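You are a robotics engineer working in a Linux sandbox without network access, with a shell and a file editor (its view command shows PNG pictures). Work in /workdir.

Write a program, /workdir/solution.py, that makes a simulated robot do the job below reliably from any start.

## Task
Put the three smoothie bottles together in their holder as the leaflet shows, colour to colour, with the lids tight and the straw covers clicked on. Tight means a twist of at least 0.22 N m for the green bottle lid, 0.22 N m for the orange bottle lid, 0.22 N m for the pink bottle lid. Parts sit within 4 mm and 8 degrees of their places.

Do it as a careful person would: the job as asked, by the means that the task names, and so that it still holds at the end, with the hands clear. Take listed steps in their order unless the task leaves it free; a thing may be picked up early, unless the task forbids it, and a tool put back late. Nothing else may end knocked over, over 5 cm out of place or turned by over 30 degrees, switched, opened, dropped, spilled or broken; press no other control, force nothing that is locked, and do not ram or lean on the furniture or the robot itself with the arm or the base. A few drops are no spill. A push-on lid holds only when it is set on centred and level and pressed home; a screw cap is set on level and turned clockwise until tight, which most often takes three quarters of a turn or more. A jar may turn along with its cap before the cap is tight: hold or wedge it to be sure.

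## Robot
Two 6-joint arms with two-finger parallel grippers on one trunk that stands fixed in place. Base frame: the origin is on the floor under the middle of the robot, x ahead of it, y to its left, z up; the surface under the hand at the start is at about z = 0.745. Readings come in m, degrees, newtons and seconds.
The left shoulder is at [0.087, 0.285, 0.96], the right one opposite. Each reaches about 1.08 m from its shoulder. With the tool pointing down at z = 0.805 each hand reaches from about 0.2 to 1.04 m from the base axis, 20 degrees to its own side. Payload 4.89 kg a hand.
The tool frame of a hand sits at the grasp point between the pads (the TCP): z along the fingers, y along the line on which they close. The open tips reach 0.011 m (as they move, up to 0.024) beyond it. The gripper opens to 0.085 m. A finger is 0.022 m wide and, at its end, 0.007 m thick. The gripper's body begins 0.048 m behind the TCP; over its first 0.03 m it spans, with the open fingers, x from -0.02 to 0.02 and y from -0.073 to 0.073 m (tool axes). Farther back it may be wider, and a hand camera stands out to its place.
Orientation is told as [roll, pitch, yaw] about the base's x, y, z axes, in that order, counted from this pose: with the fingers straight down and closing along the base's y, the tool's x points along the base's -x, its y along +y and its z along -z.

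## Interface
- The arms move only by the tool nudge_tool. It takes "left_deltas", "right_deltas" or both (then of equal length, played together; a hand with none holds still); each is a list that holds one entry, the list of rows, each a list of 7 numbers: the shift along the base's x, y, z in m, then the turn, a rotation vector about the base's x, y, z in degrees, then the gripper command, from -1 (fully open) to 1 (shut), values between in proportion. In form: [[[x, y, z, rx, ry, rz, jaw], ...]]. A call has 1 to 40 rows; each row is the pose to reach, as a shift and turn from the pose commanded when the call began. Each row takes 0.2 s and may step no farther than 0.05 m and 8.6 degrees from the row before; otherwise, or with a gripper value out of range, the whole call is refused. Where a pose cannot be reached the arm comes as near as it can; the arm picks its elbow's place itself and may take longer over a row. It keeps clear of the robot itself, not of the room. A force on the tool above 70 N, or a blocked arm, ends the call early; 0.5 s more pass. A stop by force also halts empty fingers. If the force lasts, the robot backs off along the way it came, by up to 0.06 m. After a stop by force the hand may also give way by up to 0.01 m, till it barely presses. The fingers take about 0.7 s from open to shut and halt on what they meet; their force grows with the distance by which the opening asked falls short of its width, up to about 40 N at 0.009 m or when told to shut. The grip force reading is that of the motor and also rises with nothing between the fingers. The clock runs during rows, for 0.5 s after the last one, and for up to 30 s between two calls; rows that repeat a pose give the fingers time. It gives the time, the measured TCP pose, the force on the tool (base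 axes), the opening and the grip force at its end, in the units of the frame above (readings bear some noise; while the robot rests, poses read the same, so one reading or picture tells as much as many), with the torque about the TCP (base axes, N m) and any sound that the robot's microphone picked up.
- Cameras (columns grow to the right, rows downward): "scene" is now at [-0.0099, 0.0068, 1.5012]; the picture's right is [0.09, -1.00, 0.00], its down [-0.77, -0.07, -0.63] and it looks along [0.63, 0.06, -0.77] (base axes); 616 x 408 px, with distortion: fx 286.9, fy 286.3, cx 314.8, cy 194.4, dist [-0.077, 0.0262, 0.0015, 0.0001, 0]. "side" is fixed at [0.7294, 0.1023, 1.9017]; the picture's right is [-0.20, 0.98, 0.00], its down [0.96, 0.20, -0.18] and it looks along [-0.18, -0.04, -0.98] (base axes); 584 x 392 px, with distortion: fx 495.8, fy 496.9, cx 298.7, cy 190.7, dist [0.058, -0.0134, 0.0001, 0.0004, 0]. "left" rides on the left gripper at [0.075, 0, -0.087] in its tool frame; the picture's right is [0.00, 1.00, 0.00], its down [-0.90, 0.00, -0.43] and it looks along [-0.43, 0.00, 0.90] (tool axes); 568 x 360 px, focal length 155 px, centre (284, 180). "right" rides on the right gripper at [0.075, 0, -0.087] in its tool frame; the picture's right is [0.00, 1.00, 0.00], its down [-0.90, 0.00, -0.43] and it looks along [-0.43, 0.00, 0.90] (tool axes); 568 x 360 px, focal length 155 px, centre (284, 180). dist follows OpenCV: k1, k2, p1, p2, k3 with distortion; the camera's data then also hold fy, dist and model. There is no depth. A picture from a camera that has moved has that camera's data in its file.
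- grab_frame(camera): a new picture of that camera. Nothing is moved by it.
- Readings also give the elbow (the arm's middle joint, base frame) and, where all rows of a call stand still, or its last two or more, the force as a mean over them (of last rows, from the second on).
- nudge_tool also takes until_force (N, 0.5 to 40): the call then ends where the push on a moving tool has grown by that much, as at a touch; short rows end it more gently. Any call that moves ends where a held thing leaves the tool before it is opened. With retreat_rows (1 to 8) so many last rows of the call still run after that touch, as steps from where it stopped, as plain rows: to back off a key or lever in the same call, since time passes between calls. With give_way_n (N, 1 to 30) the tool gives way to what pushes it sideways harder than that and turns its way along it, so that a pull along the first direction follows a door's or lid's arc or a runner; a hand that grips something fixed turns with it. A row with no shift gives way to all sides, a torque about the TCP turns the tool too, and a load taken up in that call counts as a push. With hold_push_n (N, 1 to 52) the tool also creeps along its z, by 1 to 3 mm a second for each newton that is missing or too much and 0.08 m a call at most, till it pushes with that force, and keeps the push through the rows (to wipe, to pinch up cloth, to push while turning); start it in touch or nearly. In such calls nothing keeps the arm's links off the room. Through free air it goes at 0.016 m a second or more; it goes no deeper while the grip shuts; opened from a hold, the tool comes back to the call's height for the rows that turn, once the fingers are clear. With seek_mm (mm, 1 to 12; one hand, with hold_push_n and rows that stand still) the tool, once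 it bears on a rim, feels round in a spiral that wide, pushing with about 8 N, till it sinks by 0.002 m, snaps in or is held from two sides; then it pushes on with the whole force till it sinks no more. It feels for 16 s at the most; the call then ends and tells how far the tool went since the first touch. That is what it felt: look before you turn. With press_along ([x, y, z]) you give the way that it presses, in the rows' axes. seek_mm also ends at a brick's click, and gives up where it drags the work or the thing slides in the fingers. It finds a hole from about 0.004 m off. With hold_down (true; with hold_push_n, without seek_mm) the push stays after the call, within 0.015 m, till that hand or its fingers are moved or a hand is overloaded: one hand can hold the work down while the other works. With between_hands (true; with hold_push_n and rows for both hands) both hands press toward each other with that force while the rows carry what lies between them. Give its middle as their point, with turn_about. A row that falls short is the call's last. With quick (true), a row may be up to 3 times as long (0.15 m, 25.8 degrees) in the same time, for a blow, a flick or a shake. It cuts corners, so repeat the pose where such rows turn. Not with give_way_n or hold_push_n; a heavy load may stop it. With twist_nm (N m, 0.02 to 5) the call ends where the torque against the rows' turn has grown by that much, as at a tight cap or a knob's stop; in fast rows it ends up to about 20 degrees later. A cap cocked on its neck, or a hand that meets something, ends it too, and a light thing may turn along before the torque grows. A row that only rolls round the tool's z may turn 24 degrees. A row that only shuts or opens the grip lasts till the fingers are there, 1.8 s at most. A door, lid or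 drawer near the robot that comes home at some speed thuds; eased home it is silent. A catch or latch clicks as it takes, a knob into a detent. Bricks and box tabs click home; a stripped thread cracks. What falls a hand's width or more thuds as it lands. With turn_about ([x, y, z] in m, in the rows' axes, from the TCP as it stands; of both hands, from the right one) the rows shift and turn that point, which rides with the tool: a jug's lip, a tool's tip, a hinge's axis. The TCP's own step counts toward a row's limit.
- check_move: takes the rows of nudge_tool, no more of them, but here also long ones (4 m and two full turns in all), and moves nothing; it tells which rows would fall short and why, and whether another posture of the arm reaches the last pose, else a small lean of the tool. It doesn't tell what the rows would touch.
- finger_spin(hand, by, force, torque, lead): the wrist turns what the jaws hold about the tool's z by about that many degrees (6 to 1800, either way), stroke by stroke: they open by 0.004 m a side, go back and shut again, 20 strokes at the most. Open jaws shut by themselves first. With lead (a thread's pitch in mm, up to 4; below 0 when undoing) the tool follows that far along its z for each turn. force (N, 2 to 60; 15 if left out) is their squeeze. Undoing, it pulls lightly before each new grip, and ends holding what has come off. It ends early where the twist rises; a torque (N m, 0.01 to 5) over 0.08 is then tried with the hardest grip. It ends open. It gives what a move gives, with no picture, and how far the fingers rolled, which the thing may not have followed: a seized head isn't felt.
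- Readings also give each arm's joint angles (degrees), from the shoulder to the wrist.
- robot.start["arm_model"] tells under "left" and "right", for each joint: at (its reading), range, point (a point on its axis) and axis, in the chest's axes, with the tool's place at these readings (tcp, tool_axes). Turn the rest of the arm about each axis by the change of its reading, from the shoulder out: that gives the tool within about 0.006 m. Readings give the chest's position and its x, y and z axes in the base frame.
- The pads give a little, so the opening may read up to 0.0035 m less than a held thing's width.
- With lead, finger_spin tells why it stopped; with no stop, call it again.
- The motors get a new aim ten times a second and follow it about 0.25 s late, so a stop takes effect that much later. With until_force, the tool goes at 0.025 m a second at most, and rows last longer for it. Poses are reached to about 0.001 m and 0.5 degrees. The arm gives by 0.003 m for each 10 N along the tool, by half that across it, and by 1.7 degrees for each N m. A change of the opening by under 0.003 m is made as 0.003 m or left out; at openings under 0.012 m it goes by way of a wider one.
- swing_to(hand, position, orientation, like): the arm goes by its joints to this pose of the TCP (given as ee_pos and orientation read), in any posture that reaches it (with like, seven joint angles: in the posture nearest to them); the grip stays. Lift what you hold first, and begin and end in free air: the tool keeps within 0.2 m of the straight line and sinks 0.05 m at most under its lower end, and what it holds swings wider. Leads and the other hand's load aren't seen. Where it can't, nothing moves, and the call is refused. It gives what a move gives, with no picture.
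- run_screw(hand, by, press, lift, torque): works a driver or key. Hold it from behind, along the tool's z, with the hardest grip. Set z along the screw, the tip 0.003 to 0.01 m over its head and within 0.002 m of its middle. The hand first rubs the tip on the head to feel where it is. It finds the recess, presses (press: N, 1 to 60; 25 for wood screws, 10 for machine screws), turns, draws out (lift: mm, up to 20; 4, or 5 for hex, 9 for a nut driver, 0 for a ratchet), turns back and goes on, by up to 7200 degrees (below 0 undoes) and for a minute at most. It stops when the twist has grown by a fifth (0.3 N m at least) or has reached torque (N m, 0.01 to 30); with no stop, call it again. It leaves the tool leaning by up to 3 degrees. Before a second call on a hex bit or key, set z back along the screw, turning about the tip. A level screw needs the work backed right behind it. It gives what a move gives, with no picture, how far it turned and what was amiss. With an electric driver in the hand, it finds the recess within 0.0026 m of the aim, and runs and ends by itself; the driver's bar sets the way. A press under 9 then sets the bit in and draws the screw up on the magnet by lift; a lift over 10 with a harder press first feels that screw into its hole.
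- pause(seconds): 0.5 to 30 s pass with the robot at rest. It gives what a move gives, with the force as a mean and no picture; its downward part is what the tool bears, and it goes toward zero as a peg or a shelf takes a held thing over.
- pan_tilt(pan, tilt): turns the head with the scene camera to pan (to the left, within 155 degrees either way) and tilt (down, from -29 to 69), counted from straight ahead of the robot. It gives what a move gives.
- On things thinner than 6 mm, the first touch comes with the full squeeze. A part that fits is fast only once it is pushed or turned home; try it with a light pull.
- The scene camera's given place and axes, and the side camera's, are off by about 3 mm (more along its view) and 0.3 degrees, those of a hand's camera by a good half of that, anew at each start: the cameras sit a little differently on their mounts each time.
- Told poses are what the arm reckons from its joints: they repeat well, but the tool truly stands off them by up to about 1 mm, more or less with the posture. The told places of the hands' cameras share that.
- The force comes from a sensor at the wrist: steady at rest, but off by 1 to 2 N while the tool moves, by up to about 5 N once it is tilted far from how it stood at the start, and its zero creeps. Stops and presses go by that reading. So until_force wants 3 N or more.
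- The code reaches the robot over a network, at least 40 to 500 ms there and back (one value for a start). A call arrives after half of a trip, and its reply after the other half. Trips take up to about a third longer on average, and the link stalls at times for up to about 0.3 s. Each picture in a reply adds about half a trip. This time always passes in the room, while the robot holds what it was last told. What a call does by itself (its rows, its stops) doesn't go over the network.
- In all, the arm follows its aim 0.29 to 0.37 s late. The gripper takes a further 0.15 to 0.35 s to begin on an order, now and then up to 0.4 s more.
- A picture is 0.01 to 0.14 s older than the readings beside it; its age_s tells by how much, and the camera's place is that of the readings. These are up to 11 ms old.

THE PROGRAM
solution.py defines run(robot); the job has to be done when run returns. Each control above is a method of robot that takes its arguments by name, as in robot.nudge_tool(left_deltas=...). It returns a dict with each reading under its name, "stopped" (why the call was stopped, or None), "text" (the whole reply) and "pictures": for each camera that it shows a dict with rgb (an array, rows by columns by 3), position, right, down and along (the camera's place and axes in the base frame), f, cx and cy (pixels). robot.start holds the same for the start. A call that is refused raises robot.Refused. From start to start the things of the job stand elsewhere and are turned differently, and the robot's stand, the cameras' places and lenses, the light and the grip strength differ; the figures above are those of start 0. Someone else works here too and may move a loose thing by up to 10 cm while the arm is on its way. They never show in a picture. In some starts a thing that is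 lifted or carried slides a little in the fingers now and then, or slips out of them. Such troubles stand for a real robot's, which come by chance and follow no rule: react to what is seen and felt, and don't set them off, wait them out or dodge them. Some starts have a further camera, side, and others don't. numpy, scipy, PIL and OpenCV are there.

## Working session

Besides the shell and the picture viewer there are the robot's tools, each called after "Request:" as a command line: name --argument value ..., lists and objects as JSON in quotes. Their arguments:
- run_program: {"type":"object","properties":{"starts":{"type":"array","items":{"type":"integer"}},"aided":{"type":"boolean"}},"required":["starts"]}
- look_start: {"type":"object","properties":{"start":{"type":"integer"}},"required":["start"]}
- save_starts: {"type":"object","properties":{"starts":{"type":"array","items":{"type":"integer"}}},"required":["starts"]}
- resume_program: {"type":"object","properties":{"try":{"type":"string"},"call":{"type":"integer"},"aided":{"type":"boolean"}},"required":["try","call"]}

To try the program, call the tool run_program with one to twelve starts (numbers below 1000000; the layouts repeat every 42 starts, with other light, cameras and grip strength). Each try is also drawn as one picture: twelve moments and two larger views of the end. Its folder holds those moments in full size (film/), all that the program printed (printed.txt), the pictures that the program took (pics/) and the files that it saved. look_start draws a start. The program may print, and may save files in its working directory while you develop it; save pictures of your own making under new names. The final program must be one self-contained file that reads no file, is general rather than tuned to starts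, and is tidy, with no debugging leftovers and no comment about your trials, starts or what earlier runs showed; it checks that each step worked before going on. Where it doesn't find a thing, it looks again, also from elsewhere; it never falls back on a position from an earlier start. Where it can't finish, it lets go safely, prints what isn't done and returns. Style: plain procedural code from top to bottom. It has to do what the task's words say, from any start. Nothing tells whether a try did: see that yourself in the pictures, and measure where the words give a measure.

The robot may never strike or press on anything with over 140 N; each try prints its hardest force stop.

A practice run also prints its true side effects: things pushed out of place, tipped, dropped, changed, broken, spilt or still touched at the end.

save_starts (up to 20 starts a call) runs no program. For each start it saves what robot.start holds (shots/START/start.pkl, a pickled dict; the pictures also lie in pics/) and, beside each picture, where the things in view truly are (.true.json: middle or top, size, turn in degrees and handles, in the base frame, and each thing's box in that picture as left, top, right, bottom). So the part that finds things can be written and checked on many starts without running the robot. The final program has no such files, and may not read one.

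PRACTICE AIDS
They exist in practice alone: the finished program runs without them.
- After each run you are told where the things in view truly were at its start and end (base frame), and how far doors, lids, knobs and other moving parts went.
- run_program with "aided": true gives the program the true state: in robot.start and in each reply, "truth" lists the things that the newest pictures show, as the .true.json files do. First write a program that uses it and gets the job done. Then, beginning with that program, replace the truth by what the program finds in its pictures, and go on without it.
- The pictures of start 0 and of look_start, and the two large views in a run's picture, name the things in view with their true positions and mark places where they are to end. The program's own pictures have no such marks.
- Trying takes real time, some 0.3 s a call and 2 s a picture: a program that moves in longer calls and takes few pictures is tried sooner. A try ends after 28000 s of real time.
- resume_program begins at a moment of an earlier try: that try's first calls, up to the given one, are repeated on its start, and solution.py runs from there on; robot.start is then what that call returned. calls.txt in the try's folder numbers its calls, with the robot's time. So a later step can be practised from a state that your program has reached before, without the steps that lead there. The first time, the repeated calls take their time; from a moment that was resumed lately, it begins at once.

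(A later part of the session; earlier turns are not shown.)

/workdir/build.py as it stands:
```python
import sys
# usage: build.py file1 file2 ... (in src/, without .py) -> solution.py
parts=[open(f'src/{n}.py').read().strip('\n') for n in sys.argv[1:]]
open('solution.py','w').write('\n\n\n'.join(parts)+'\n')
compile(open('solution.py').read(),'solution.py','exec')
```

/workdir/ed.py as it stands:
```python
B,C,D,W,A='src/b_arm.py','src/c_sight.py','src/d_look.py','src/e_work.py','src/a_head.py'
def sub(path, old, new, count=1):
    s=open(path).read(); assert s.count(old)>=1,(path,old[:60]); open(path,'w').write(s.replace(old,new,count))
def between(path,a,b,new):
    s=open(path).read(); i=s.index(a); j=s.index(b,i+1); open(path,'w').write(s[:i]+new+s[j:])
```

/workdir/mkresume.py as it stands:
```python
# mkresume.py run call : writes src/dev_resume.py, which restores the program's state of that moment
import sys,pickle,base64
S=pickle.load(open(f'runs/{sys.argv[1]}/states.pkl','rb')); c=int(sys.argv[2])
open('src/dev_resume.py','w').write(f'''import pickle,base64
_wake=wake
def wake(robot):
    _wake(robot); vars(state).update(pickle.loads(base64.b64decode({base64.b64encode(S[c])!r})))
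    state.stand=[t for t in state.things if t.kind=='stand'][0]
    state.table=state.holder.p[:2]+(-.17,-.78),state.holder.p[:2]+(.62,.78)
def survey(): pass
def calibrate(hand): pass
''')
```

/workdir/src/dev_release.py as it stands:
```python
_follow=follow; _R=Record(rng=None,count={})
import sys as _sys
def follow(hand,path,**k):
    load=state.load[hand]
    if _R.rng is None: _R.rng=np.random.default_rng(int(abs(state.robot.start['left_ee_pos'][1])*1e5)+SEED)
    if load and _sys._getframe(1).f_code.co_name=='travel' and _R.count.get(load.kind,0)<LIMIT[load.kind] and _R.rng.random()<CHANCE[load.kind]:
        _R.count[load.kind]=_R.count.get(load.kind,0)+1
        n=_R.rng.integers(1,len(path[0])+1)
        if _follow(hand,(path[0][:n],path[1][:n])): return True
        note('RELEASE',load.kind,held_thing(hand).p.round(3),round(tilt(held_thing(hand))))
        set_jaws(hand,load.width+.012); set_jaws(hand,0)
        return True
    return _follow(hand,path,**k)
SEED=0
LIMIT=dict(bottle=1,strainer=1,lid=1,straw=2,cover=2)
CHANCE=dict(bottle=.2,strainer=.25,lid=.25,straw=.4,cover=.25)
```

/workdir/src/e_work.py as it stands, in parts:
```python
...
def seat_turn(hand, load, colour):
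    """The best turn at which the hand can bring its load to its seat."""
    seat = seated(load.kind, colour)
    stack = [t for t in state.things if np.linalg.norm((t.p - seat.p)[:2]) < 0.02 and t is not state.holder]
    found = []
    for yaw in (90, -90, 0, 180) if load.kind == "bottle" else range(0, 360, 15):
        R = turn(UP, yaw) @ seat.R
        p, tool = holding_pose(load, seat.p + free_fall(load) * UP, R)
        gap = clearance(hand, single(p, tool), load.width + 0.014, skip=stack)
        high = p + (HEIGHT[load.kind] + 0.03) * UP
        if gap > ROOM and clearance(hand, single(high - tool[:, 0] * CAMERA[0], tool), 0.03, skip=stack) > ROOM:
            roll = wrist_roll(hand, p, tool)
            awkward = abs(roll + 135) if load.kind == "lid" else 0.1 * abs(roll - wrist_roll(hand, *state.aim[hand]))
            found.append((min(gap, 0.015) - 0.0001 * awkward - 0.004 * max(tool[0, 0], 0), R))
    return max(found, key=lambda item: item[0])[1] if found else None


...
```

```bash
cd /workdir && grep -v "holder \[\|text" runs/020_start81/log.txt | cut -c1-160
```

```text
   0  784.0 > survey
   5  796.5 > calibrate right
   5  796.5 > calibrate left
   5  796.5 > advance straw green
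  20  822.2 > advance straw green
  29  841.9 studied straw None left 4 [0.6903 0.152  0.841 ] 0 0.32 dz -1.1
  31  843.7 before grasp straw [1.6 1.5 0. ] 0.34 lean 0 0.024
  34  849.5 gripped straw 0.0075 34.7 [-0.2, 0.4, 0.1]
  38  854.4 aim straw [0.6159 0.2063 0.8925] 0.67 [ 0.2 -0.5  0. ] -0.0
  43  867.2 lowered straw (0, 0) True -0.2 [-0.6, 0.7, 0.9]
  47  872.0 at seat straw end 1 [-2.4  0.6  0. ] 0.0 0.72
  47  872.0 > advance straw orange
  55  885.4 studied straw None left 4 [0.7567 0.1198 0.841 ] 0 0.57 dz -1.4
  57  887.1 before grasp straw [0.8 0.3 0. ] 0.47 lean 0 0.024
  60  893.3 gripped straw 0.0075 35.4 [-0.3, 0.1, -0.2]
  64  898.0 aim straw [0.6139 0.1219 0.8925] 0.63 [-0.1  0.2  0. ] -0.0
  69  911.2 lowered straw (0, 0) True -0.4 [-0.7, 0.6, 0.4]
  73  915.7 at seat straw end 1 [1.1 0.  0. ] 0.0 0.73
  73  915.7 > advance straw pink
  81  929.1 studied straw None left 4 [0.7566 0.0657 0.841 ] 0 0.57 dz -1.5
  83  930.8 before grasp straw [0.4 0.5 0. ] 0.69 lean 0 0.024
  86  936.6 gripped straw 0.0075 34.5 [-0.3, 0.5, 0.8]
  89  940.1 RELEASE straw [ 0.635 -0.021  0.928] 0
  91  942.8 SETBACK advance straw pink the left arm was stopped on its way | None
  91  942.8 > advance straw pink
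  91  942.8 LOST straw [ 0.636 -0.021  0.928]
 117  986.5 at seat straw end 4 [2.9 0.4 0. ] 0.0 0.03
 117  986.5 found straw None [0.732 0.053 0.761] 90 0.68 candidates
 117  986.5 > advance straw pink
 123 1006.6 studied straw None left 3 [0.7313 0.0546 0.761 ] 90 0.73 dz -0.4
 125 1009.8 before grasp straw [-0.2  1.6  0. ] 0.78 lean 30 0.024
 128 1017.0 gripped straw 0.0075 34.5 [-1.0, 0.5, 3.4]
 132 1022.1 aim straw [0.6139 0.0365 0.8925] 0.38 [0.4 0.8 0. ] -0.1
 136 1035.0 lowered straw (0, 0) False -4.4 [-1.5, -1.3, -1.0]
 140 1039.5 at seat straw end 1 [-0.2 -1.4  0. ] 0.0 0.41
 140 1039.5 > advance cover green
 149 1057.2 studied cover green right 4 [ 0.6464 -0.1969  0.7704] 90 0.91 dz 0.8
 151 1063.0 before grasp cover [ 0.5 -0.3  0. ] 0.97 lean 38 0.043
 154 1069.8 gripped cover 0.0265 34.6 [0.6, 0.0, 1.0]
 158 1079.3 set down -0.4
 161 1084.0 > advance cover green
 169 1097.5 studied cover green right 4 [ 0.655  -0.2009  0.779 ] 0 0.9 dz 0.9
 171 1099.5 before grasp cover [-0.4 -0.3  0. ] 0.95 lean 0 0.043
 174 1105.6 gripped cover 0.0265 35.0 [0.2, -0.2, -0.2]
 178 1111.2 in hand cover 0.8 0.5 0.96
 178 1111.2 aim cover [0.6148 0.2072 0.8925] 0.75 [-0.2  1.   0. ] -0.7
 179 1112.9 RELEASE cover [0.615 0.207 0.99 ] 0
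 181 1116.0 SETBACK advance cover green the right arm was stopped on its way | None
 181 1116.0 > advance cover green
 181 1116.0 LOST cover [0.615 0.207 0.99 ]
 206 1162.9 at seat cover 4 [ 1.4 -0.3  1.3] 2.8 0.4
 206 1162.9 > advance cover green
 214 1175.7 studied cover green left 4 [0.6166 0.2062 0.9222] 0 0.41 dz 0.0
 216 1177.8 before grasp cover [-0.7 -0.3  0. ] 0.45 lean 0 0.043
 219 1184.6 gripped cover 0.0265 34.6 [0.0, -0.3, 0.6]
 220 1187.3 press 20 0 0.9205 [-3.0, -1.3, 19.4] [0.01, 0.12, 0.0]
 224 1192.8 > advance cover orange
 232 1205.6 studied cover orange left 4 [0.8013 0.1812 0.7711] 86 0.69 dz -2.1
 234 1210.6 before grasp cover [-0.5 -0.   0. ] 0.64 lean 0 0.043
 237 1217.6 gripped cover 0.0265 34.6 [0.0, -0.1, 0.5]
 240 1220.2 RELEASE cover [0.801 0.181 0.845] 86
 242 1223.2 SETBACK advance cover orange the left arm was stopped on its way | None
 242 1223.2 > advance cover orange
 242 1223.2 LOST cover [0.802 0.181 0.845]
 268 1270.2 at seat cover 4 [ -1.1  -0.3 -19.2] 3.2 0.15
 268 1270.2 found cover orange [0.856 0.229 0.76 ] 93 0.67 candidates
 268 1270.2 > advance cover orange
 276 1286.5 studied cover orange left 4 [0.8568 0.23   0.7592] 92 0.78 dz -2.4
 278 1289.9 before grasp cover [ 1.3 -0.5  0. ] 0.89 lean 38 0.035
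 281 1296.0 gripped cover 0.0267 34.4 [-0.7, -0.7, -0.4]
 285 1306.7 set down -0.7
 288 1311.2 > advance cover orange
 296 1326.7 studied cover orange left 4 [0.7746 0.2992 0.779 ] 0 0.74 dz -1.5
 298 1328.6 before grasp cover [ 1.2 -0.4  0. ] 0.89 lean 0 0.043
 301 1334.8 gripped cover 0.0267 35.3 [0.2, 0.5, 0.1]
 304 1339.5 RELEASE cover [0.613 0.197 0.998] 0
 306 1342.4 SETBACK advance cover orange the left arm was stopped on its way | None
 306 1342.4 > advance cover orange
 306 1342.4 LOST cover [0.614 0.197 0.998]
 330 1387.2 at seat cover 4 [ -1.2   0.2 -18.4] 3.8 0.16
 330 1387.2 SETBACK advance cover orange a cover is not to be found | None
 330 1387.2 > advance cover pink
 339 1408.4 studied cover pink right 4 [ 0.7405 -0.0758  0.7704] 90 0.85 dz 1.0
 341 1412.7 before grasp cover [ 0.4 -0.2  0. ] 0.94 lean 30 0.043
 344 1419.5 gripped cover 0.026 35.3 [-0.8, 0.2, -0.2]
 348 1429.4 set down -0.6
 351 1433.9 > advance cover pink
 359 1448.5 studied cover pink right 4 [ 0.7552 -0.0814  0.779 ] 0 0.9 dz 0.8
 361 1450.5 before grasp cover [0.3 0.8 0. ] 0.95 lean 0 0.043
 364 1457.3 gripped cover 0.0265 34.3 [-0.6, -0.3, -0.1]
 368 1461.8 in hand cover 0.5 0.9 0.91
 368 1461.8 aim cover [0.6119 0.0373 0.8925] 0.58 [-1.6  1.1  0. ] -1.0
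 371 1468.8 lowered cover (0, 0) True 0.4 [0.1, -0.2, 0.9]
 372 1471.6 press 20 0 0.9203 [-0.6, -1.6, 20.0] [-0.12, 0.07, 0.02]
 376 1477.2 > advance cover orange
 403 1524.3 at seat cover 4 [  1.3   1.9 -16.4] 6.6 0.14
 403 1524.3 SETBACK advance cover orange a cover is not to be found | None
 403 1524.3 > advance cover orange
 428 1575.1 at seat cover 4 [  3.4   0.9 -16.9] 5.5 0.14
 428 1575.1 SETBACK advance cover orange a cover is not to be found | None
 428 1575.1 > advance cover orange
 454 1620.6 at seat cover 4 [ -1.1   0.5 -18.7] 3.6 0.15
 454 1620.6 SETBACK advance cover orange a cover is not to be found | None
 454 1620.6 > advance cover orange
 478 1668.6 at seat cover 4 [  9.9   2.6 -11.6] 16.2 0.21
 478 1668.6 found cover orange [0.724 0.124 0.793] 82 0.24 perched_candidates
 478 1668.6 > advance cover orange
 486 1685.3 studied cover orange left 4 [0.7443 0.1378 0.7625] 85 0.41 dz 0.0
 491 1698.4 studied cover orange right 2 [0.7401 0.1401 0.772 ] 86 0.31 dz -7.1
 491 1698.4 SETBACK advance cover orange there is no room to take the cover | None
 491 1698.4 > advance cover orange
 500 1719.6 studied cover orange left 4 [0.7351 0.1377 0.7729] 96 0.11 dz 1.6
 500 1719.6 SETBACK advance cover orange the cover is not where it was | None
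 500 1719.6 > advance cover orange
 527 1768.7 at seat cover 4 [  3.4   0.8 -16.4] 3.9 0.14
 527 1768.7 SETBACK advance cover orange a cover is not to be found | None
 527 1768.7 > park left
 528 1774.9 > park right
```

```bash
cd /workdir && for d in runs/01[578]_*; do grep -A14 "LOST" $d/log.txt | grep "LOST\|found\|at seat" | cut -c1-90 | sed "s|^|${d#runs/} |"; done | head -70
```

```text
015_start1   74  191.0 LOST bottle [0.744 0.562 0.76 ]
015_start1   92  220.4 found bottle orange [0.818 0.402 0.778] 100 0.5
017_start53  107  212.0 LOST bottle [0.605 0.154 0.841]
017_start53  124  235.3 found bottle pink [0.612 0.2   0.819] 0 0.38
017_start53  150  286.4 at seat neck 1 [-0.4 -0.1  0. ] 0.0 0.39
017_start53  271  497.4 LOST lid [0.606 0.174 0.796]
017_start53  288  519.6 found lid green [0.592 0.147 0.775] 0 0.73
017_start59   97  203.8 LOST bottle [0.715 0.264 0.96 ]
017_start59  114  228.6 found bottle pink [0.683 0.259 0.808] 178 0.39
017_start64   48  124.3 LOST bottle [0.557 0.268 0.815]
017_start64   65  147.4 found bottle green [0.611 0.278 0.785] 89 0.49
017_start64  618 1158.1 LOST cover [0.577 0.248 0.845]
017_start64  636 1185.9 found cover orange [0.573 0.253 0.773] 97 0.75
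017_start68  650 1255.4 LOST cover [ 0.615 -0.29   0.804]
017_start68  668 1282.7 found cover pink [ 0.666 -0.165  0.771] 89 0.56
017_start68  668 1282.7 found cover orange [ 0.686 -0.222  0.771] 92 0.4
018_start69  197  428.2 LOST strainer [0.627 0.216 0.783]
018_start69  215  463.2 found strainer None [0.628 0.219 0.772] 0 0.58
018_start69  241  519.1 at seat flange 1 [0.4 0.6 0. ] 0.0 0.83
018_start79  523  951.4 LOST cover [0.705 0.17  0.765]
018_start79  542  982.2 found cover orange [0.72  0.198 0.771] 87 0.7
018_start81  418  783.7 LOST straw [0.634 0.134 1.028]
018_start81  442  825.5 at seat straw end 4 [ 0.6 -1.9  0. ] 0.0 0.29
018_start81  469  870.3 at seat straw end 1 [-1.3 -2.3  0. ] 0.0 0.43
018_start81  627 1167.5 LOST cover [ 0.747 -0.076  0.821]
018_start81  646 1198.5 found cover pink [0.72  0.005 0.775] 78 0.72
018_start81  676 1267.3 found cover pink [ 0.696 -0.208  0.772] 93 0.85
```

```bash
cd /workdir && cat > /tmp/e1.py <<'EOF'
exec(open('/workdir/ed.py').read())
sub(W,'- 0.004 * max(tool[0, 0], 0), R))','- 0.003 * tool[0, 0], R))')
EOF
python /tmp/e1.py && timeout 300 python t6.py 8 $(seq 0 20) && python build.py a_head b_arm c_sight d_look e_work dev_release dev_log
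```

```text
[('bottle ESF', 2), ('bottle F', 45), ('bottle RSF', 2), ('bottle SF', 14), ('cover ESF', 4), ('cover RSF', 20), ('cover SF', 39), ('lid F', 40), ('lid SF', 23), ('strainer F', 48), ('strainer RSF', 1), ('strainer SF', 14), ('straw F', 63)]
```

Request:
run_program --starts '[82,83,84,85,86,87,88,89,90,91,92,93]' --aided true

```text
start 82: the program ran to its end; ended at 2095 s after 1022 calls; force stops 0; side effects: go lid green on the floor; picture: runs/021_start82/film.png
truly, at the start (base frame, m): green smoothie bottle middle [0.706, 0.225, 0.819], turned -85.0 degrees; strainer insert middle [0.596, 0.412, 0.772], turned -152.0 degrees; steel straw middle [0.706, 0.125, 0.841], turned -90.0 degrees; orange smoothie bottle middle [0.833, 0.358, 0.772], turned -91.0 degrees; strainer insert middle [0.458, 0.438, 0.772], turned -25.0 degrees; steel straw middle [0.706, 0.07, 0.841], turned -90.0 degrees; pink smoothie bottle middle [0.57, 0.299, 0.819], turned -131.0 degrees; strainer insert middle [0.68, 0.312, 0.772], turned 143.0 degrees; steel straw middle [0.706, 0.015, 0.841], turned -90.0 degrees; green bottle lid middle [0.597, -0.252, 0.775], turned -3.0 degrees; green straw cover middle [0.7, -0.337, 0.759], turned -127.0 degrees; orange bottle lid middle [0.501, -0.165, 0.775], turned -90.0 degrees; orange straw cover middle [0.759, 0.053, 0.77], turned -179.0 degrees; pink bottle lid middle [0.611, -0.165, 0.775], turned -90.0 degrees; pink straw cover middle [0.801, -0.193, 0.758], turned -145.0 degrees; bottle holder middle [0.561, 0.07, 0.784], turned -90.0 degrees
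truly, at the end (base frame, m): green smoothie bottle middle [0.563, 0.157, 0.824], turned 179.0 degrees; strainer insert middle [0.561, 0.073, 0.879], turned -27.0 degrees; steel straw middle [0.706, 0.125, 0.841], turned -90.0 degrees; orange smoothie bottle middle [0.561, 0.072, 0.824], turned 177.0 degrees; strainer insert middle [0.561, -0.013, 0.879], turned 150.0 degrees; steel straw middle [0.562, 0.073, 0.85], turned 28.0 degrees; pink smoothie bottle middle [0.56, -0.013, 0.824], turned 176.0 degrees; strainer insert middle [0.562, 0.158, 0.879], turned -82.0 degrees; steel straw middle [0.559, -0.013, 0.85], turned 30.0 degrees; green bottle lid middle [-0.025, 0.176, 0.066], turned 46.0 degrees; green straw cover middle [0.7, -0.337, 0.759], turned -127.0 degrees; orange bottle lid middle [0.561, 0.072, 0.893], turned 18.0 degrees; orange straw cover middle [0.561, 0.072, 0.921], turned 152.0 degrees; pink bottle lid middle [0.56, -0.013, 0.893], turned 7.0 degrees; pink straw cover middle [0.56, -0.013, 0.921], turned 140.0 degrees
Not done: the lid at the green pocket.
Not done: the straw at the green pocket.
Not done: the cover at the green pocket.
fitted 12 setbacks 17  cpu 176

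start 83: the program ran to its end; ended at 1746 s after 898 calls; force stops 0; side effects: none; picture: runs/021_start83/film.png
truly, at the start (base frame, m): green smoothie bottle middle [0.658, 0.109, 0.819], turned 95.0 degrees; strainer insert middle [0.525, 0.266, 0.772], turned -112.0 degrees; steel straw middle [0.706, 0.075, 0.841], turned -90.0 degrees; orange smoothie bottle middle [0.673, 0.29, 0.819], turned -6.0 degrees; strainer insert middle [0.597, 0.384, 0.772], turned 149.0 degrees; steel straw middle [0.706, 0.02, 0.841], turned -90.0 degrees; pink smoothie bottle middle [0.62, 0.476, 0.772], turned -163.0 degrees; strainer insert middle [0.456, 0.336, 0.772], turned 175.0 degrees; steel straw middle [0.706, -0.035, 0.841], turned -90.0 degrees; green bottle lid middle [0.603, -0.381, 0.77], turned 5.0 degrees; green straw cover middle [0.72, -0.328, 0.771], turned 49.0 degrees; orange bottle lid middle [0.465, -0.172, 0.775], turned 124.0 degrees; orange straw cover middle [0.653, -0.02, 0.771], turned 53.0 degrees; pink bottle lid middle [0.574, -0.204, 0.775], turned 178.0 degrees; pink straw cover middle [0.703, -0.179, 0.771], turned -38.0 degrees; bottle holder middle [0.561, 0.02, 0.784], turned -90.0 degrees
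truly, at the end (base frame, m): green smoothie bottle middle [0.565, 0.105, 0.824], turned 175.0 degrees; strainer insert middle [0.563, -0.065, 0.879], turned -61.0 degrees; steel straw middle [0.565, 0.105, 0.85], turned 30.0 degrees; orange smoothie bottle middle [0.565, 0.019, 0.824], turned -2.0 degrees; strainer insert middle [0.565, 0.019, 0.879], turned -82.0 degrees; steel straw middle [0.564, 0.018, 0.85], turned 33.0 degrees; pink smoothie bottle middle [0.563, -0.065, 0.824], turned -5.0 degrees; strainer insert middle [0.565, 0.105, 0.879], turned 40.0 degrees; steel straw middle [0.563, -0.065, 0.85], turned 29.0 degrees; green bottle lid middle [0.565, 0.105, 0.893], turned -72.0 degrees; green straw cover middle [0.565, 0.105, 0.921], turned 23.0 degrees; orange bottle lid middle [0.565, 0.019, 0.893], turned -143.0 degrees; orange straw cover middle [0.565, 0.019, 0.921], turned -33.0 degrees; pink bottle lid middle [0.563, -0.065, 0.893], turned 6.0 degrees; pink straw cover middle [0.563, -0.065, 0.921], turned 67.0 degrees
fitted 15 setbacks 8  cpu 134

start 84: the program ran to its end; ended at 1723 s after 892 calls; force stops 0; side effects: none; picture: runs/021_start84/film.png
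truly, at the start (base frame, m): green smoothie bottle middle [0.715, 0.139, 0.819], turned -27.0 degrees; strainer insert middle [0.613, 0.255, 0.772], turned -133.0 degrees; steel straw middle [0.706, 0.075, 0.841], turned -90.0 degrees; orange smoothie bottle middle [0.633, 0.496, 0.772], turned -31.0 degrees; strainer insert middle [0.8, 0.339, 0.764], turned -120.0 degrees; steel straw middle [0.706, 0.02, 0.841], turned -90.0 degrees; pink smoothie bottle middle [0.683, 0.442, 0.807], turned -116.0 degrees; strainer insert middle [0.427, 0.354, 0.76], turned 51.0 degrees; steel straw middle [0.706, -0.035, 0.841], turned -90.0 degrees; green bottle lid middle [0.523, -0.292, 0.775], turned 10.0 degrees; green straw cover middle [0.556, -0.406, 0.759], turned -100.0 degrees; orange bottle lid middle [0.426, -0.114, 0.77], turned 31.0 degrees; orange straw cover middle [0.482, 0.056, 0.77], turned 151.0 degrees; pink bottle lid middle [0.556, -0.199, 0.775], turned -35.0 degrees; pink straw cover middle [0.801, -0.289, 0.758], turned -84.0 degrees; bottle holder middle [0.561, 0.02, 0.784], turned -90.0 degrees
truly, at the end (base frame, m): green smoothie bottle middle [0.567, 0.104, 0.824], turned 85.0 degrees; strainer insert middle [0.566, 0.104, 0.879], turned 94.0 degrees; steel straw middle [0.568, 0.104, 0.85], turned -30.0 degrees; orange smoothie bottle middle [0.565, 0.019, 0.824], turned -6.0 degrees; strainer insert middle [0.564, -0.066, 0.879], turned -126.0 degrees; steel straw middle [0.667, 0.005, 0.841], turned -19.0 degrees; pink smoothie bottle middle [0.564, -0.066, 0.824], turned -94.0 degrees; strainer insert middle [0.566, 0.019, 0.879], turned 174.0 degrees; steel straw middle [0.564, -0.066, 0.85], turned 150.0 degrees; green bottle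 lid middle [0.567, 0.104, 0.893], turned -149.0 degrees; green straw cover middle [0.567, 0.104, 0.921], turned -10.0 degrees; orange bottle lid middle [0.565, 0.019, 0.893], turned -53.0 degrees; orange straw cover middle [0.482, 0.058, 0.771], turned 90.0 degrees; pink bottle lid middle [0.564, -0.066, 0.893], turned 56.0 degrees; pink straw cover middle [0.564, -0.066, 0.921], turned 178.0 degrees
Not done: the straw at the orange pocket.
Not done: the cover at the orange pocket.
fitted 13 setbacks 14  cpu 117

start 85: the program ran to its end; ended at 1930 s after 1050 calls; force stops 0; side effects: go lid green on the floor; picture: runs/021_start85/film.png
truly, at the start (base frame, m): green smoothie bottle middle [0.73, 0.27, 0.819], turned -110.0 degrees; strainer insert middle [0.611, 0.522, 0.765], turned 16.0 degrees; steel straw middle [0.706, 0.175, 0.841], turned -90.0 degrees; orange smoothie bottle middle [0.866, 0.391, 0.772], turned 77.0 degrees; strainer insert middle [0.682, 0.4, 0.772], turned -104.0 degrees; steel straw middle [0.706, 0.12, 0.841], turned -90.0 degrees; pink smoothie bottle middle [0.534, 0.599, 0.772], turned -175.0 degrees; strainer insert middle [0.603, 0.35, 0.772], turned -175.0 degrees; steel straw middle [0.706, 0.065, 0.841], turned -90.0 degrees; green bottle lid middle [0.599, -0.303, 0.763], turned 115.0 degrees; green straw cover middle [0.598, -0.182, 0.771], turned 38.0 degrees; orange bottle lid middle [0.53, -0.099, 0.775], turned 55.0 degrees; orange straw cover middle [0.648, 0.254, 0.771], turned 20.0 degrees; pink bottle lid middle [0.611, -0.115, 0.775], turned -90.0 degrees; pink straw cover middle [0.797, -0.223, 0.758], turned -6.0 degrees; bottle holder middle [0.561, 0.12, 0.784], turned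 -90.0 degrees
truly, at the end (base frame, m): green smoothie bottle middle [0.561, 0.204, 0.824], turned -2.0 degrees; strainer insert middle [0.555, 0.034, 0.879], turned -84.0 degrees; steel straw middle [0.555, 0.033, 0.85], turned 28.0 degrees; orange smoothie bottle middle [0.558, 0.12, 0.824], turned 176.0 degrees; strainer insert middle [0.558, 0.12, 0.879], turned 20.0 degrees; steel straw middle [0.56, 0.119, 0.85], turned 127.0 degrees; pink smoothie bottle middle [0.555, 0.035, 0.824], turned -5.0 degrees; strainer insert middle [0.561, 0.205, 0.879], turned 13.0 degrees; steel straw middle [0.752, 0.39, 0.761], turned -108.0 degrees; green bottle lid middle [0.201, 0.175, 0.018], turned 64.0 degrees; green straw cover middle [0.598, -0.182, 0.771], turned 38.0 degrees; orange bottle lid middle [0.558, 0.12, 0.893], turned 173.0 degrees; orange straw cover middle [0.558, 0.12, 0.921], turned -103.0 degrees; pink bottle lid middle [0.555, 0.035, 0.893], turned 5.0 degrees; pink straw cover middle [0.555, 0.035, 0.921], turned 52.0 degrees
Not done: the lid at the green pocket.
Not done: the straw at the green pocket.
Not done: the cover at the green pocket.
fitted 12 setbacks 17  cpu 202

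start 86: the program ran to its end; ended at 2002 s after 908 calls; force stops 0; side effects: go lid pink on the floor; picture: runs/021_start86/film.png
truly, at the start (base frame, m): green smoothie bottle middle [0.644, -0.057, 0.819], turned -7.0 degrees; strainer insert middle [0.451, 0.217, 0.772], turned 75.0 degrees; steel straw middle [0.706, -0.025, 0.841], turned -90.0 degrees; orange smoothie bottle middle [0.708, 0.158, 0.819], turned 79.0 degrees; strainer insert middle [0.602, 0.331, 0.764], turned 141.0 degrees; steel straw middle [0.706, -0.08, 0.841], turned -90.0 degrees; pink smoothie bottle middle [0.849, 0.225, 0.772], turned 81.0 degrees; strainer insert middle [0.52, 0.248, 0.772], turned 94.0 degrees; steel straw middle [0.706, -0.135, 0.841], turned -90.0 degrees; green bottle lid middle [0.538, -0.324, 0.775], turned -122.0 degrees; green straw cover middle [0.746, -0.423, 0.77], turned -30.0 degrees; orange bottle lid middle [0.427, -0.25, 0.77], turned 67.0 degrees; orange straw cover middle [0.737, 0.019, 0.77], turned 104.0 degrees; pink bottle lid middle [0.649, -0.244, 0.775], turned 82.0 degrees; pink straw cover middle [0.803, -0.346, 0.758], turned -59.0 degrees; bottle holder middle [0.561, -0.08, 0.784], turned -90.0 degrees
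truly, at the end (base frame, m): green smoothie bottle middle [0.565, 0.006, 0.824], turned 83.0 degrees; strainer insert middle [0.565, 0.006, 0.879], turned 16.0 degrees; steel straw middle [0.65, 0.08, 0.761], turned 167.0 degrees; orange smoothie bottle middle [0.563, -0.079, 0.824], turned 173.0 degrees; strainer insert middle [0.561, -0.164, 0.879], turned 34.0 degrees; steel straw middle [0.706, -0.08, 0.841], turned -90.0 degrees; pink smoothie bottle middle [0.561, -0.164, 0.824], turned 178.0 degrees; strainer insert middle [0.564, -0.079, 0.879], turned -152.0 degrees; steel straw middle [0.706, -0.135, 0.841], turned -90.0 degrees; green bottle lid middle [0.565, 0.006, 0.893], turned -12.0 degrees; green straw cover middle [0.748, -0.42, 0.77], turned 58.0 degrees; orange bottle lid middle [0.563, -0.079, 0.893], turned -70.0 degrees; orange straw cover middle [0.74, 0.021, 0.77], turned 28.0 degrees; pink bottle lid middle [0.308, 0.469, 0.02], turned -57.0 degrees; pink straw cover middle [0.803, -0.346, 0.758], turned -59.0 degrees; cork board middle [0.606, -0.08, 0.773], turned -90.0 degrees
fitted 8 setbacks 14 CRASH cpu 177

start 87: the program ran to its end; ended at 2480 s after 1166 calls; force stops 0; side effects: go lid orange on the floor; picture: runs/021_start87/film.png
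truly, at the start (base frame, m): green smoothie bottle middle [0.577, 0.227, 0.819], turned -108.0 degrees; strainer insert middle [0.401, 0.363, 0.772], turned 26.0 degrees; steel straw middle [0.556, 0.125, 0.841], turned -90.0 degrees; orange smoothie bottle middle [0.549, 0.378, 0.819], turned 2.0 degrees; strainer insert middle [0.484, 0.479, 0.765], turned 112.0 degrees; steel straw middle [0.556, 0.07, 0.841], turned -90.0 degrees; pink smoothie bottle middle [0.597, 0.571, 0.772], turned 0.0 degrees; strainer insert middle [0.6, 0.305, 0.772], turned 15.0 degrees; steel straw middle [0.556, 0.015, 0.841], turned -90.0 degrees; green bottle lid middle [0.466, -0.232, 0.775], turned 176.0 degrees; green straw cover middle [0.486, -0.301, 0.77], turned 143.0 degrees; orange bottle lid middle [0.283, 0.027, 0.771], turned 82.0 degrees; orange straw cover middle [0.531, -0.052, 0.77], turned 110.0 degrees; pink bottle lid middle [0.609, -0.266, 0.775], turned 111.0 degrees; pink straw cover middle [0.66, -0.173, 0.758], turned 34.0 degrees; bottle holder middle [0.411, 0.07, 0.784], turned -90.0 degrees
truly, at the end (base frame, m): green smoothie bottle middle [0.413, 0.157, 0.824], turned -5.0 degrees; strainer insert middle [0.413, 0.157, 0.879], turned 143.0 degrees; steel straw middle [0.413, 0.157, 0.85], turned 150.0 degrees; orange smoothie bottle middle [0.412, 0.072, 0.824], turned 1.0 degrees; strainer insert middle [0.411, -0.014, 0.879], turned 44.0 degrees; steel straw middle [0.554, 0.072, 0.841], turned -98.0 degrees; pink smoothie bottle middle [0.41, -0.014, 0.824], turned 176.0 degrees; strainer insert middle [0.412, 0.072, 0.879], turned 172.0 degrees; steel straw middle [0.409, -0.012, 0.85], turned 165.0 degrees; green bottle lid middle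 [0.413, 0.157, 0.893], turned -67.0 degrees; green straw cover middle [0.413, 0.157, 0.921], turned 144.0 degrees; orange bottle lid middle [-0.748, -0.599, 0.018], turned 84.0 degrees; orange straw cover middle [0.54, -0.057, 0.77], turned -34.0 degrees; pink bottle lid middle [0.41, -0.014, 0.893], turned -44.0 degrees; pink straw cover middle [0.41, -0.014, 0.921], turned -88.0 degrees; green towel middle [0.709, -0.465, 0.763], its own corners [[0.751, -0.557, 0.746], [0.676, -0.555, 0.749], [0.621, -0.526, 0.748], [0.745, -0.378, 0.746]], 22% lying open
Not done: the lid at the orange pocket.
Not done: the straw at the orange pocket.
Not done: the cover at the orange pocket.
fitted 12 setbacks 20  cpu 187

start 88: the program ran to its end; ended at 2673 s after 1221 calls; force stops 0; side effects: none; picture: runs/021_start88/film.png
truly, at the start (base frame, m): green smoothie bottle middle [0.557, 0.209, 0.819], turned 27.0 degrees; strainer insert middle [0.554, 0.49, 0.76], turned 106.0 degrees; steel straw middle [0.606, 0.125, 0.841], turned -90.0 degrees; orange smoothie bottle middle [0.481, 0.367, 0.819], turned 156.0 degrees; strainer insert middle [0.429, 0.488, 0.764], turned 141.0 degrees; steel straw middle [0.606, 0.07, 0.841], turned -90.0 degrees; pink smoothie bottle middle [0.626, 0.381, 0.819], turned -179.0 degrees; strainer insert middle [0.359, 0.366, 0.772], turned 116.0 degrees; steel straw middle [0.606, 0.015, 0.841], turned -90.0 degrees; green bottle lid middle [0.369, -0.213, 0.775], turned 167.0 degrees; green straw cover middle [0.583, -0.27, 0.77], turned 52.0 degrees; orange bottle lid middle [0.325, 0.059, 0.77], turned -59.0 degrees; orange straw cover middle [0.561, -0.05, 0.77], turned -13.0 degrees; pink bottle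 lid middle [0.324, -0.072, 0.769], turned -137.0 degrees; pink straw cover middle [0.648, -0.145, 0.77], turned -49.0 degrees; bottle holder middle [0.461, 0.07, 0.784], turned -90.0 degrees
truly, at the end (base frame, m): green smoothie bottle middle [0.463, 0.157, 0.824], turned 85.0 degrees; strainer insert middle [0.463, 0.157, 0.879], turned -81.0 degrees; steel straw middle [0.462, 0.159, 0.85], turned -72.0 degrees; orange smoothie bottle middle [0.462, 0.073, 0.824], turned 176.0 degrees; strainer insert middle [0.461, -0.012, 0.879], turned 36.0 degrees; steel straw middle [0.461, 0.073, 0.85], turned 29.0 degrees; pink smoothie bottle middle [0.462, -0.012, 0.824], turned 86.0 degrees; strainer insert middle [0.462, 0.072, 0.879], turned 170.0 degrees; steel straw middle [0.461, -0.012, 0.85], turned 29.0 degrees; green bottle lid middle [0.463, 0.157, 0.893], turned 26.0 degrees; green straw cover middle [0.463, 0.157, 0.921], turned -115.0 degrees; orange bottle lid middle [0.462, 0.073, 0.893], turned 7.0 degrees; orange straw cover middle [0.462, 0.073, 0.921], turned 67.0 degrees; pink bottle lid middle [0.462, -0.012, 0.893], turned -33.0 degrees; pink straw cover middle [0.462, -0.012, 0.921], turned 129.0 degrees
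fitted 15 setbacks 11  cpu 168

start 89: the program ran to its end; ended at 1708 s after 960 calls; force stops 0; side effects: none; picture: runs/021_start89/film.png
truly, at the start (base frame, m): green smoothie bottle middle [0.579, 0.09, 0.819], turned 107.0 degrees; strainer insert middle [0.453, 0.348, 0.772], turned -145.0 degrees; steel straw middle [0.606, 0.025, 0.841], turned -90.0 degrees; orange smoothie bottle middle [0.647, 0.227, 0.819], turned 98.0 degrees; strainer insert middle [0.649, 0.38, 0.765], turned -177.0 degrees; steel straw middle [0.606, -0.03, 0.841], turned -90.0 degrees; pink smoothie bottle middle [0.363, 0.348, 0.819], turned -63.0 degrees; strainer insert middle [0.542, 0.201, 0.772], turned -49.0 degrees; steel straw middle [0.606, -0.085, 0.841], turned -90.0 degrees; green bottle lid middle [0.453, -0.403, 0.775], turned -170.0 degrees; green straw cover middle [0.514, -0.329, 0.771], turned 148.0 degrees; orange bottle lid middle [0.374, -0.2, 0.775], turned -15.0 degrees; orange straw cover middle [0.564, -0.176, 0.771], turned 75.0 degrees; pink bottle lid middle [0.511, -0.265, 0.775], turned -90.0 degrees; pink straw cover middle [0.663, -0.232, 0.77], turned -17.0 degrees; bottle leaflet middle [0.806, 0.011, 0.878], turned -92.0 degrees
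truly, at the end (base frame, m): green smoothie bottle middle [0.464, 0.057, 0.824], turned 174.0 degrees; strainer insert middle [0.461, -0.028, 0.879], turned -38.0 degrees; steel straw middle [0.464, 0.058, 0.85], turned -14.0 degrees; orange smoothie bottle middle [0.461, -0.028, 0.824], turned -7.0 degrees; strainer insert middle [0.458, -0.112, 0.879], turned -138.0 degrees; steel straw middle [0.46, -0.028, 0.85], turned 146.0 degrees; pink smoothie bottle middle [0.458, -0.113, 0.824], turned -96.0 degrees; strainer insert middle [0.463, 0.057, 0.879], turned 44.0 degrees; steel straw middle [0.457, -0.113, 0.85], turned 147.0 degrees; green bottle lid middle [0.464, 0.057, 0.893], turned -60.0 degrees; green straw cover middle [0.464, 0.057, 0.921], turned 0.0 degrees; orange bottle lid middle [0.461, -0.028, 0.893], turned 49.0 degrees; orange straw cover middle [0.461, -0.028, 0.921], turned -106.0 degrees; pink bottle lid middle [0.458, -0.113, 0.893], turned 0.0 degrees; pink straw cover middle [0.458, -0.113, 0.921], turned 126.0 degrees
fitted 15 setbacks 9  cpu 117

start 90: the program ran to its end; ended at 1732 s after 955 calls; force stops 0; side effects: none; picture: runs/021_start90/film.png
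truly, at the start (base frame, m): green smoothie bottle middle [0.691, 0.082, 0.819], turned 6.0 degrees; strainer insert middle [0.427, 0.313, 0.765], turned -166.0 degrees; steel straw middle [0.706, 0.025, 0.841], turned -90.0 degrees; orange smoothie bottle middle [0.525, 0.345, 0.819], turned 169.0 degrees; strainer insert middle [0.423, 0.206, 0.76], turned -163.0 degrees; steel straw middle [0.706, -0.03, 0.841], turned -90.0 degrees; pink smoothie bottle middle [0.711, 0.261, 0.819], turned 99.0 degrees; strainer insert middle [0.596, 0.338, 0.772], turned 167.0 degrees; steel straw middle [0.706, -0.085, 0.841], turned -90.0 degrees; green bottle lid middle [0.572, -0.452, 0.763], turned -8.0 degrees; green straw cover middle [0.591, -0.322, 0.77], turned -2.0 degrees; orange bottle lid middle [0.436, -0.079, 0.772], turned -131.0 degrees; orange straw cover middle [0.715, -0.163, 0.77], turned -14.0 degrees; pink bottle lid middle [0.779, -0.36, 0.771], turned 176.0 degrees; pink straw cover middle [0.755, -0.262, 0.77], turned -103.0 degrees; bottle holder middle [0.561, -0.03, 0.784], turned -90.0 degrees
truly, at the end (base frame, m): green smoothie bottle middle [0.564, 0.055, 0.824], turned -5.0 degrees; strainer insert middle [0.559, -0.115, 0.879], turned 64.0 degrees; steel straw middle [0.564, 0.055, 0.85], turned 29.0 degrees; orange smoothie bottle middle [0.561, -0.03, 0.824], turned 175.0 degrees; strainer insert middle [0.564, 0.054, 0.879], turned -51.0 degrees; steel straw middle [0.558, -0.115, 0.85], turned -61.0 degrees; pink smoothie bottle middle [0.558, -0.115, 0.824], turned 84.0 degrees; strainer insert middle [0.561, -0.029, 0.879], turned -70.0 degrees; steel straw middle [0.561, -0.03, 0.85], turned 30.0 degrees; green bottle lid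 middle [0.564, 0.055, 0.893], turned 161.0 degrees; green straw cover middle [0.564, 0.055, 0.921], turned -53.0 degrees; orange bottle lid middle [0.561, -0.03, 0.893], turned 35.0 degrees; orange straw cover middle [0.561, -0.03, 0.921], turned -34.0 degrees; pink bottle lid middle [0.558, -0.115, 0.893], turned -24.0 degrees; pink straw cover middle [0.558, -0.115, 0.921], turned 112.0 degrees
fitted 15 setbacks 8  cpu 114

start 91: the program ran to its end; ended at 1999 s after 921 calls; force stops 0; side effects: none; picture: runs/021_start91/film.png
truly, at the start (base frame, m): green smoothie bottle middle [0.694, -0.12, 0.819], turned 86.0 degrees; strainer insert middle [0.553, 0.428, 0.764], turned -7.0 degrees; steel straw middle [0.706, 0.075, 0.841], turned -90.0 degrees; orange smoothie bottle middle [0.853, 0.374, 0.772], turned 102.0 degrees; strainer insert middle [0.725, 0.253, 0.772], turned -27.0 degrees; steel straw middle [0.706, 0.02, 0.841], turned -90.0 degrees; pink smoothie bottle middle [0.616, 0.258, 0.819], turned 141.0 degrees; strainer insert middle [0.487, 0.34, 0.772], turned 83.0 degrees; steel straw middle [0.706, -0.035, 0.841], turned -90.0 degrees; green bottle lid middle [0.472, -0.303, 0.775], turned 142.0 degrees; green straw cover middle [0.586, -0.389, 0.758], turned 90.0 degrees; orange bottle lid middle [0.424, -0.152, 0.769], turned -92.0 degrees; orange straw cover middle [0.651, -0.046, 0.77], turned 48.0 degrees; pink bottle lid middle [0.611, -0.215, 0.775], turned -90.0 degrees; pink straw cover middle [0.752, -0.235, 0.77], turned -31.0 degrees; bottle holder middle [0.561, 0.02, 0.784], turned -90.0 degrees
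truly, at the end (base frame, m): green smoothie bottle middle [0.561, 0.105, 0.824], turned 86.0 degrees; strainer insert middle [0.553, 0.433, 0.765], turned -45.0 degrees; steel straw middle [0.561, 0.103, 0.85], turned 60.0 degrees; orange smoothie bottle middle [0.561, 0.019, 0.824], turned -92.0 degrees; strainer insert middle [0.561, 0.105, 0.879], turned 97.0 degrees; steel straw middle [0.706, 0.02, 0.841], turned -90.0 degrees; pink smoothie bottle middle [0.559, -0.065, 0.824], turned 91.0 degrees; strainer insert middle [0.648, 0.043, 0.772], turned 12.0 degrees; steel straw middle [0.706, -0.035, 0.841], turned -90.0 degrees; green bottle lid middle [0.561, 0.105, 0.893], turned -138.0 degrees; green straw cover middle [0.561, 0.105, 0.921], turned 60.0 degrees; orange bottle lid middle [0.424, -0.152, 0.769], turned -92.0 degrees; orange straw cover middle [0.653, -0.045, 0.771], turned 26.0 degrees; pink bottle lid middle [0.611, -0.215, 0.775], turned -90.0 degrees; pink straw cover middle [0.755, -0.236, 0.771], turned -13.0 degrees
Not done: the strainer at the orange pocket.
Not done: the strainer at the pink pocket.
Not done: the lid at the orange pocket.
Not done: the lid at the pink pocket.
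Not done: the straw at the orange pocket.
Not done: the straw at the pink pocket.
Not done: the cover at the orange pocket.
Not done: the cover at the pink pocket.
fitted 7 setbacks 25  cpu 151

start 92: the program ran to its end; ended at 2186 s after 1136 calls; force stops 0; side effects: none; picture: runs/021_start92/film.png
truly, at the start (base frame, m): green smoothie bottle middle [0.557, 0.121, 0.819], turned -95.0 degrees; strainer insert middle [0.486, 0.447, 0.772], turned -155.0 degrees; steel straw middle [0.606, 0.125, 0.841], turned -90.0 degrees; orange smoothie bottle middle [0.591, 0.32, 0.819], turned 30.0 degrees; strainer insert middle [0.686, 0.374, 0.764], turned -92.0 degrees; steel straw middle [0.606, 0.07, 0.841], turned -90.0 degrees; pink smoothie bottle middle [0.552, 0.522, 0.772], turned 178.0 degrees; strainer insert middle [0.36, 0.429, 0.772], turned -167.0 degrees; steel straw middle [0.606, 0.015, 0.841], turned -90.0 degrees; green bottle lid middle [0.41, -0.32, 0.772], turned 2.0 degrees; green straw cover middle [0.586, -0.332, 0.758], turned -80.0 degrees; orange bottle lid middle [0.356, -0.077, 0.775], turned 114.0 degrees; orange straw cover middle [0.641, 0.025, 0.77], turned 173.0 degrees; pink bottle lid middle [0.511, -0.165, 0.775], turned -90.0 degrees; pink straw cover middle [0.656, -0.225, 0.77], turned -57.0 degrees; bottle leaflet middle [0.825, 0.065, 0.878], turned -94.0 degrees
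truly, at the end (base frame, m): green smoothie bottle middle [0.465, 0.157, 0.824], turned -96.0 degrees; strainer insert middle [0.46, -0.013, 0.879], turned -31.0 degrees; steel straw middle [0.464, 0.158, 0.85], turned -68.0 degrees; orange smoothie bottle middle [0.463, 0.072, 0.824], turned 84.0 degrees; strainer insert middle [0.464, 0.071, 0.879], turned -128.0 degrees; steel straw middle [0.462, -0.013, 0.85], turned 134.0 degrees; pink smoothie bottle middle [0.461, -0.013, 0.824], turned -95.0 degrees; strainer insert middle [0.465, 0.157, 0.879], turned -48.0 degrees; steel straw middle [0.464, 0.071, 0.85], turned 29.0 degrees; green bottle lid middle [0.465, 0.157, 0.893], turned 110.0 degrees; green straw cover middle [0.465, 0.157, 0.921], turned 26.0 degrees; orange bottle lid middle [0.463, 0.072, 0.893], turned -142.0 degrees; orange straw cover middle [0.463, 0.072, 0.921], turned -115.0 degrees; pink bottle lid middle [0.461, -0.013, 0.893], turned -6.0 degrees; pink straw cover middle [0.461, -0.013, 0.921], turned -162.0 degrees
fitted 15 setbacks 8  cpu 141

start 93: the program ran to its end; ended at 2222 s after 1029 calls; force stops 0; side effects: none; picture: runs/021_start93/film.png
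truly, at the start (base frame, m): green smoothie bottle middle [0.554, 0.088, 0.819], turned -116.0 degrees; strainer insert middle [0.579, 0.429, 0.76], turned -5.0 degrees; steel straw middle [0.606, 0.075, 0.841], turned -90.0 degrees; orange smoothie bottle middle [0.583, 0.255, 0.819], turned 123.0 degrees; strainer insert middle [0.329, 0.383, 0.765], turned -67.0 degrees; steel straw middle [0.606, 0.02, 0.841], turned -90.0 degrees; pink smoothie bottle middle [0.437, 0.487, 0.772], turned -176.0 degrees; strainer insert middle [0.695, 0.329, 0.764], turned -126.0 degrees; steel straw middle [0.606, -0.035, 0.841], turned -90.0 degrees; green bottle lid middle [0.409, -0.331, 0.775], turned 41.0 degrees; green straw cover middle [0.539, -0.335, 0.771], turned -105.0 degrees; orange bottle lid middle [0.325, -0.005, 0.769], turned 98.0 degrees; orange straw cover middle [0.643, -0.134, 0.771], turned 0.0 degrees; pink bottle lid middle [0.33, -0.159, 0.77], turned -65.0 degrees; pink straw cover middle [0.646, -0.246, 0.771], turned 160.0 degrees; bottle holder middle [0.461, 0.02, 0.784], turned -90.0 degrees
truly, at the end (base frame, m): green smoothie bottle middle [0.466, 0.105, 0.824], turned 173.0 degrees; strainer insert middle [0.459, -0.065, 0.879], turned 108.0 degrees; steel straw middle [0.459, -0.064, 0.85], turned 147.0 degrees; orange smoothie bottle middle [0.462, 0.02, 0.824], turned 174.0 degrees; strainer insert middle [0.466, 0.105, 0.879], turned 161.0 degrees; steel straw middle [0.466, 0.105, 0.85], turned 145.0 degrees; pink smoothie bottle middle [0.459, -0.065, 0.824], turned -4.0 degrees; strainer insert middle [0.462, 0.02, 0.879], turned -83.0 degrees; steel straw middle [0.463, 0.021, 0.85], turned 41.0 degrees; green bottle lid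 middle [0.466, 0.105, 0.893], turned 154.0 degrees; green straw cover middle [0.466, 0.105, 0.921], turned 79.0 degrees; orange bottle lid middle [0.462, 0.02, 0.893], turned 10.0 degrees; orange straw cover middle [0.462, 0.02, 0.921], turned 98.0 degrees; pink bottle lid middle [0.459, -0.065, 0.893], turned -155.0 degrees; pink straw cover middle [0.459, -0.065, 0.921], turned -169.0 degrees
fitted 15 setbacks 10  cpu 129
```

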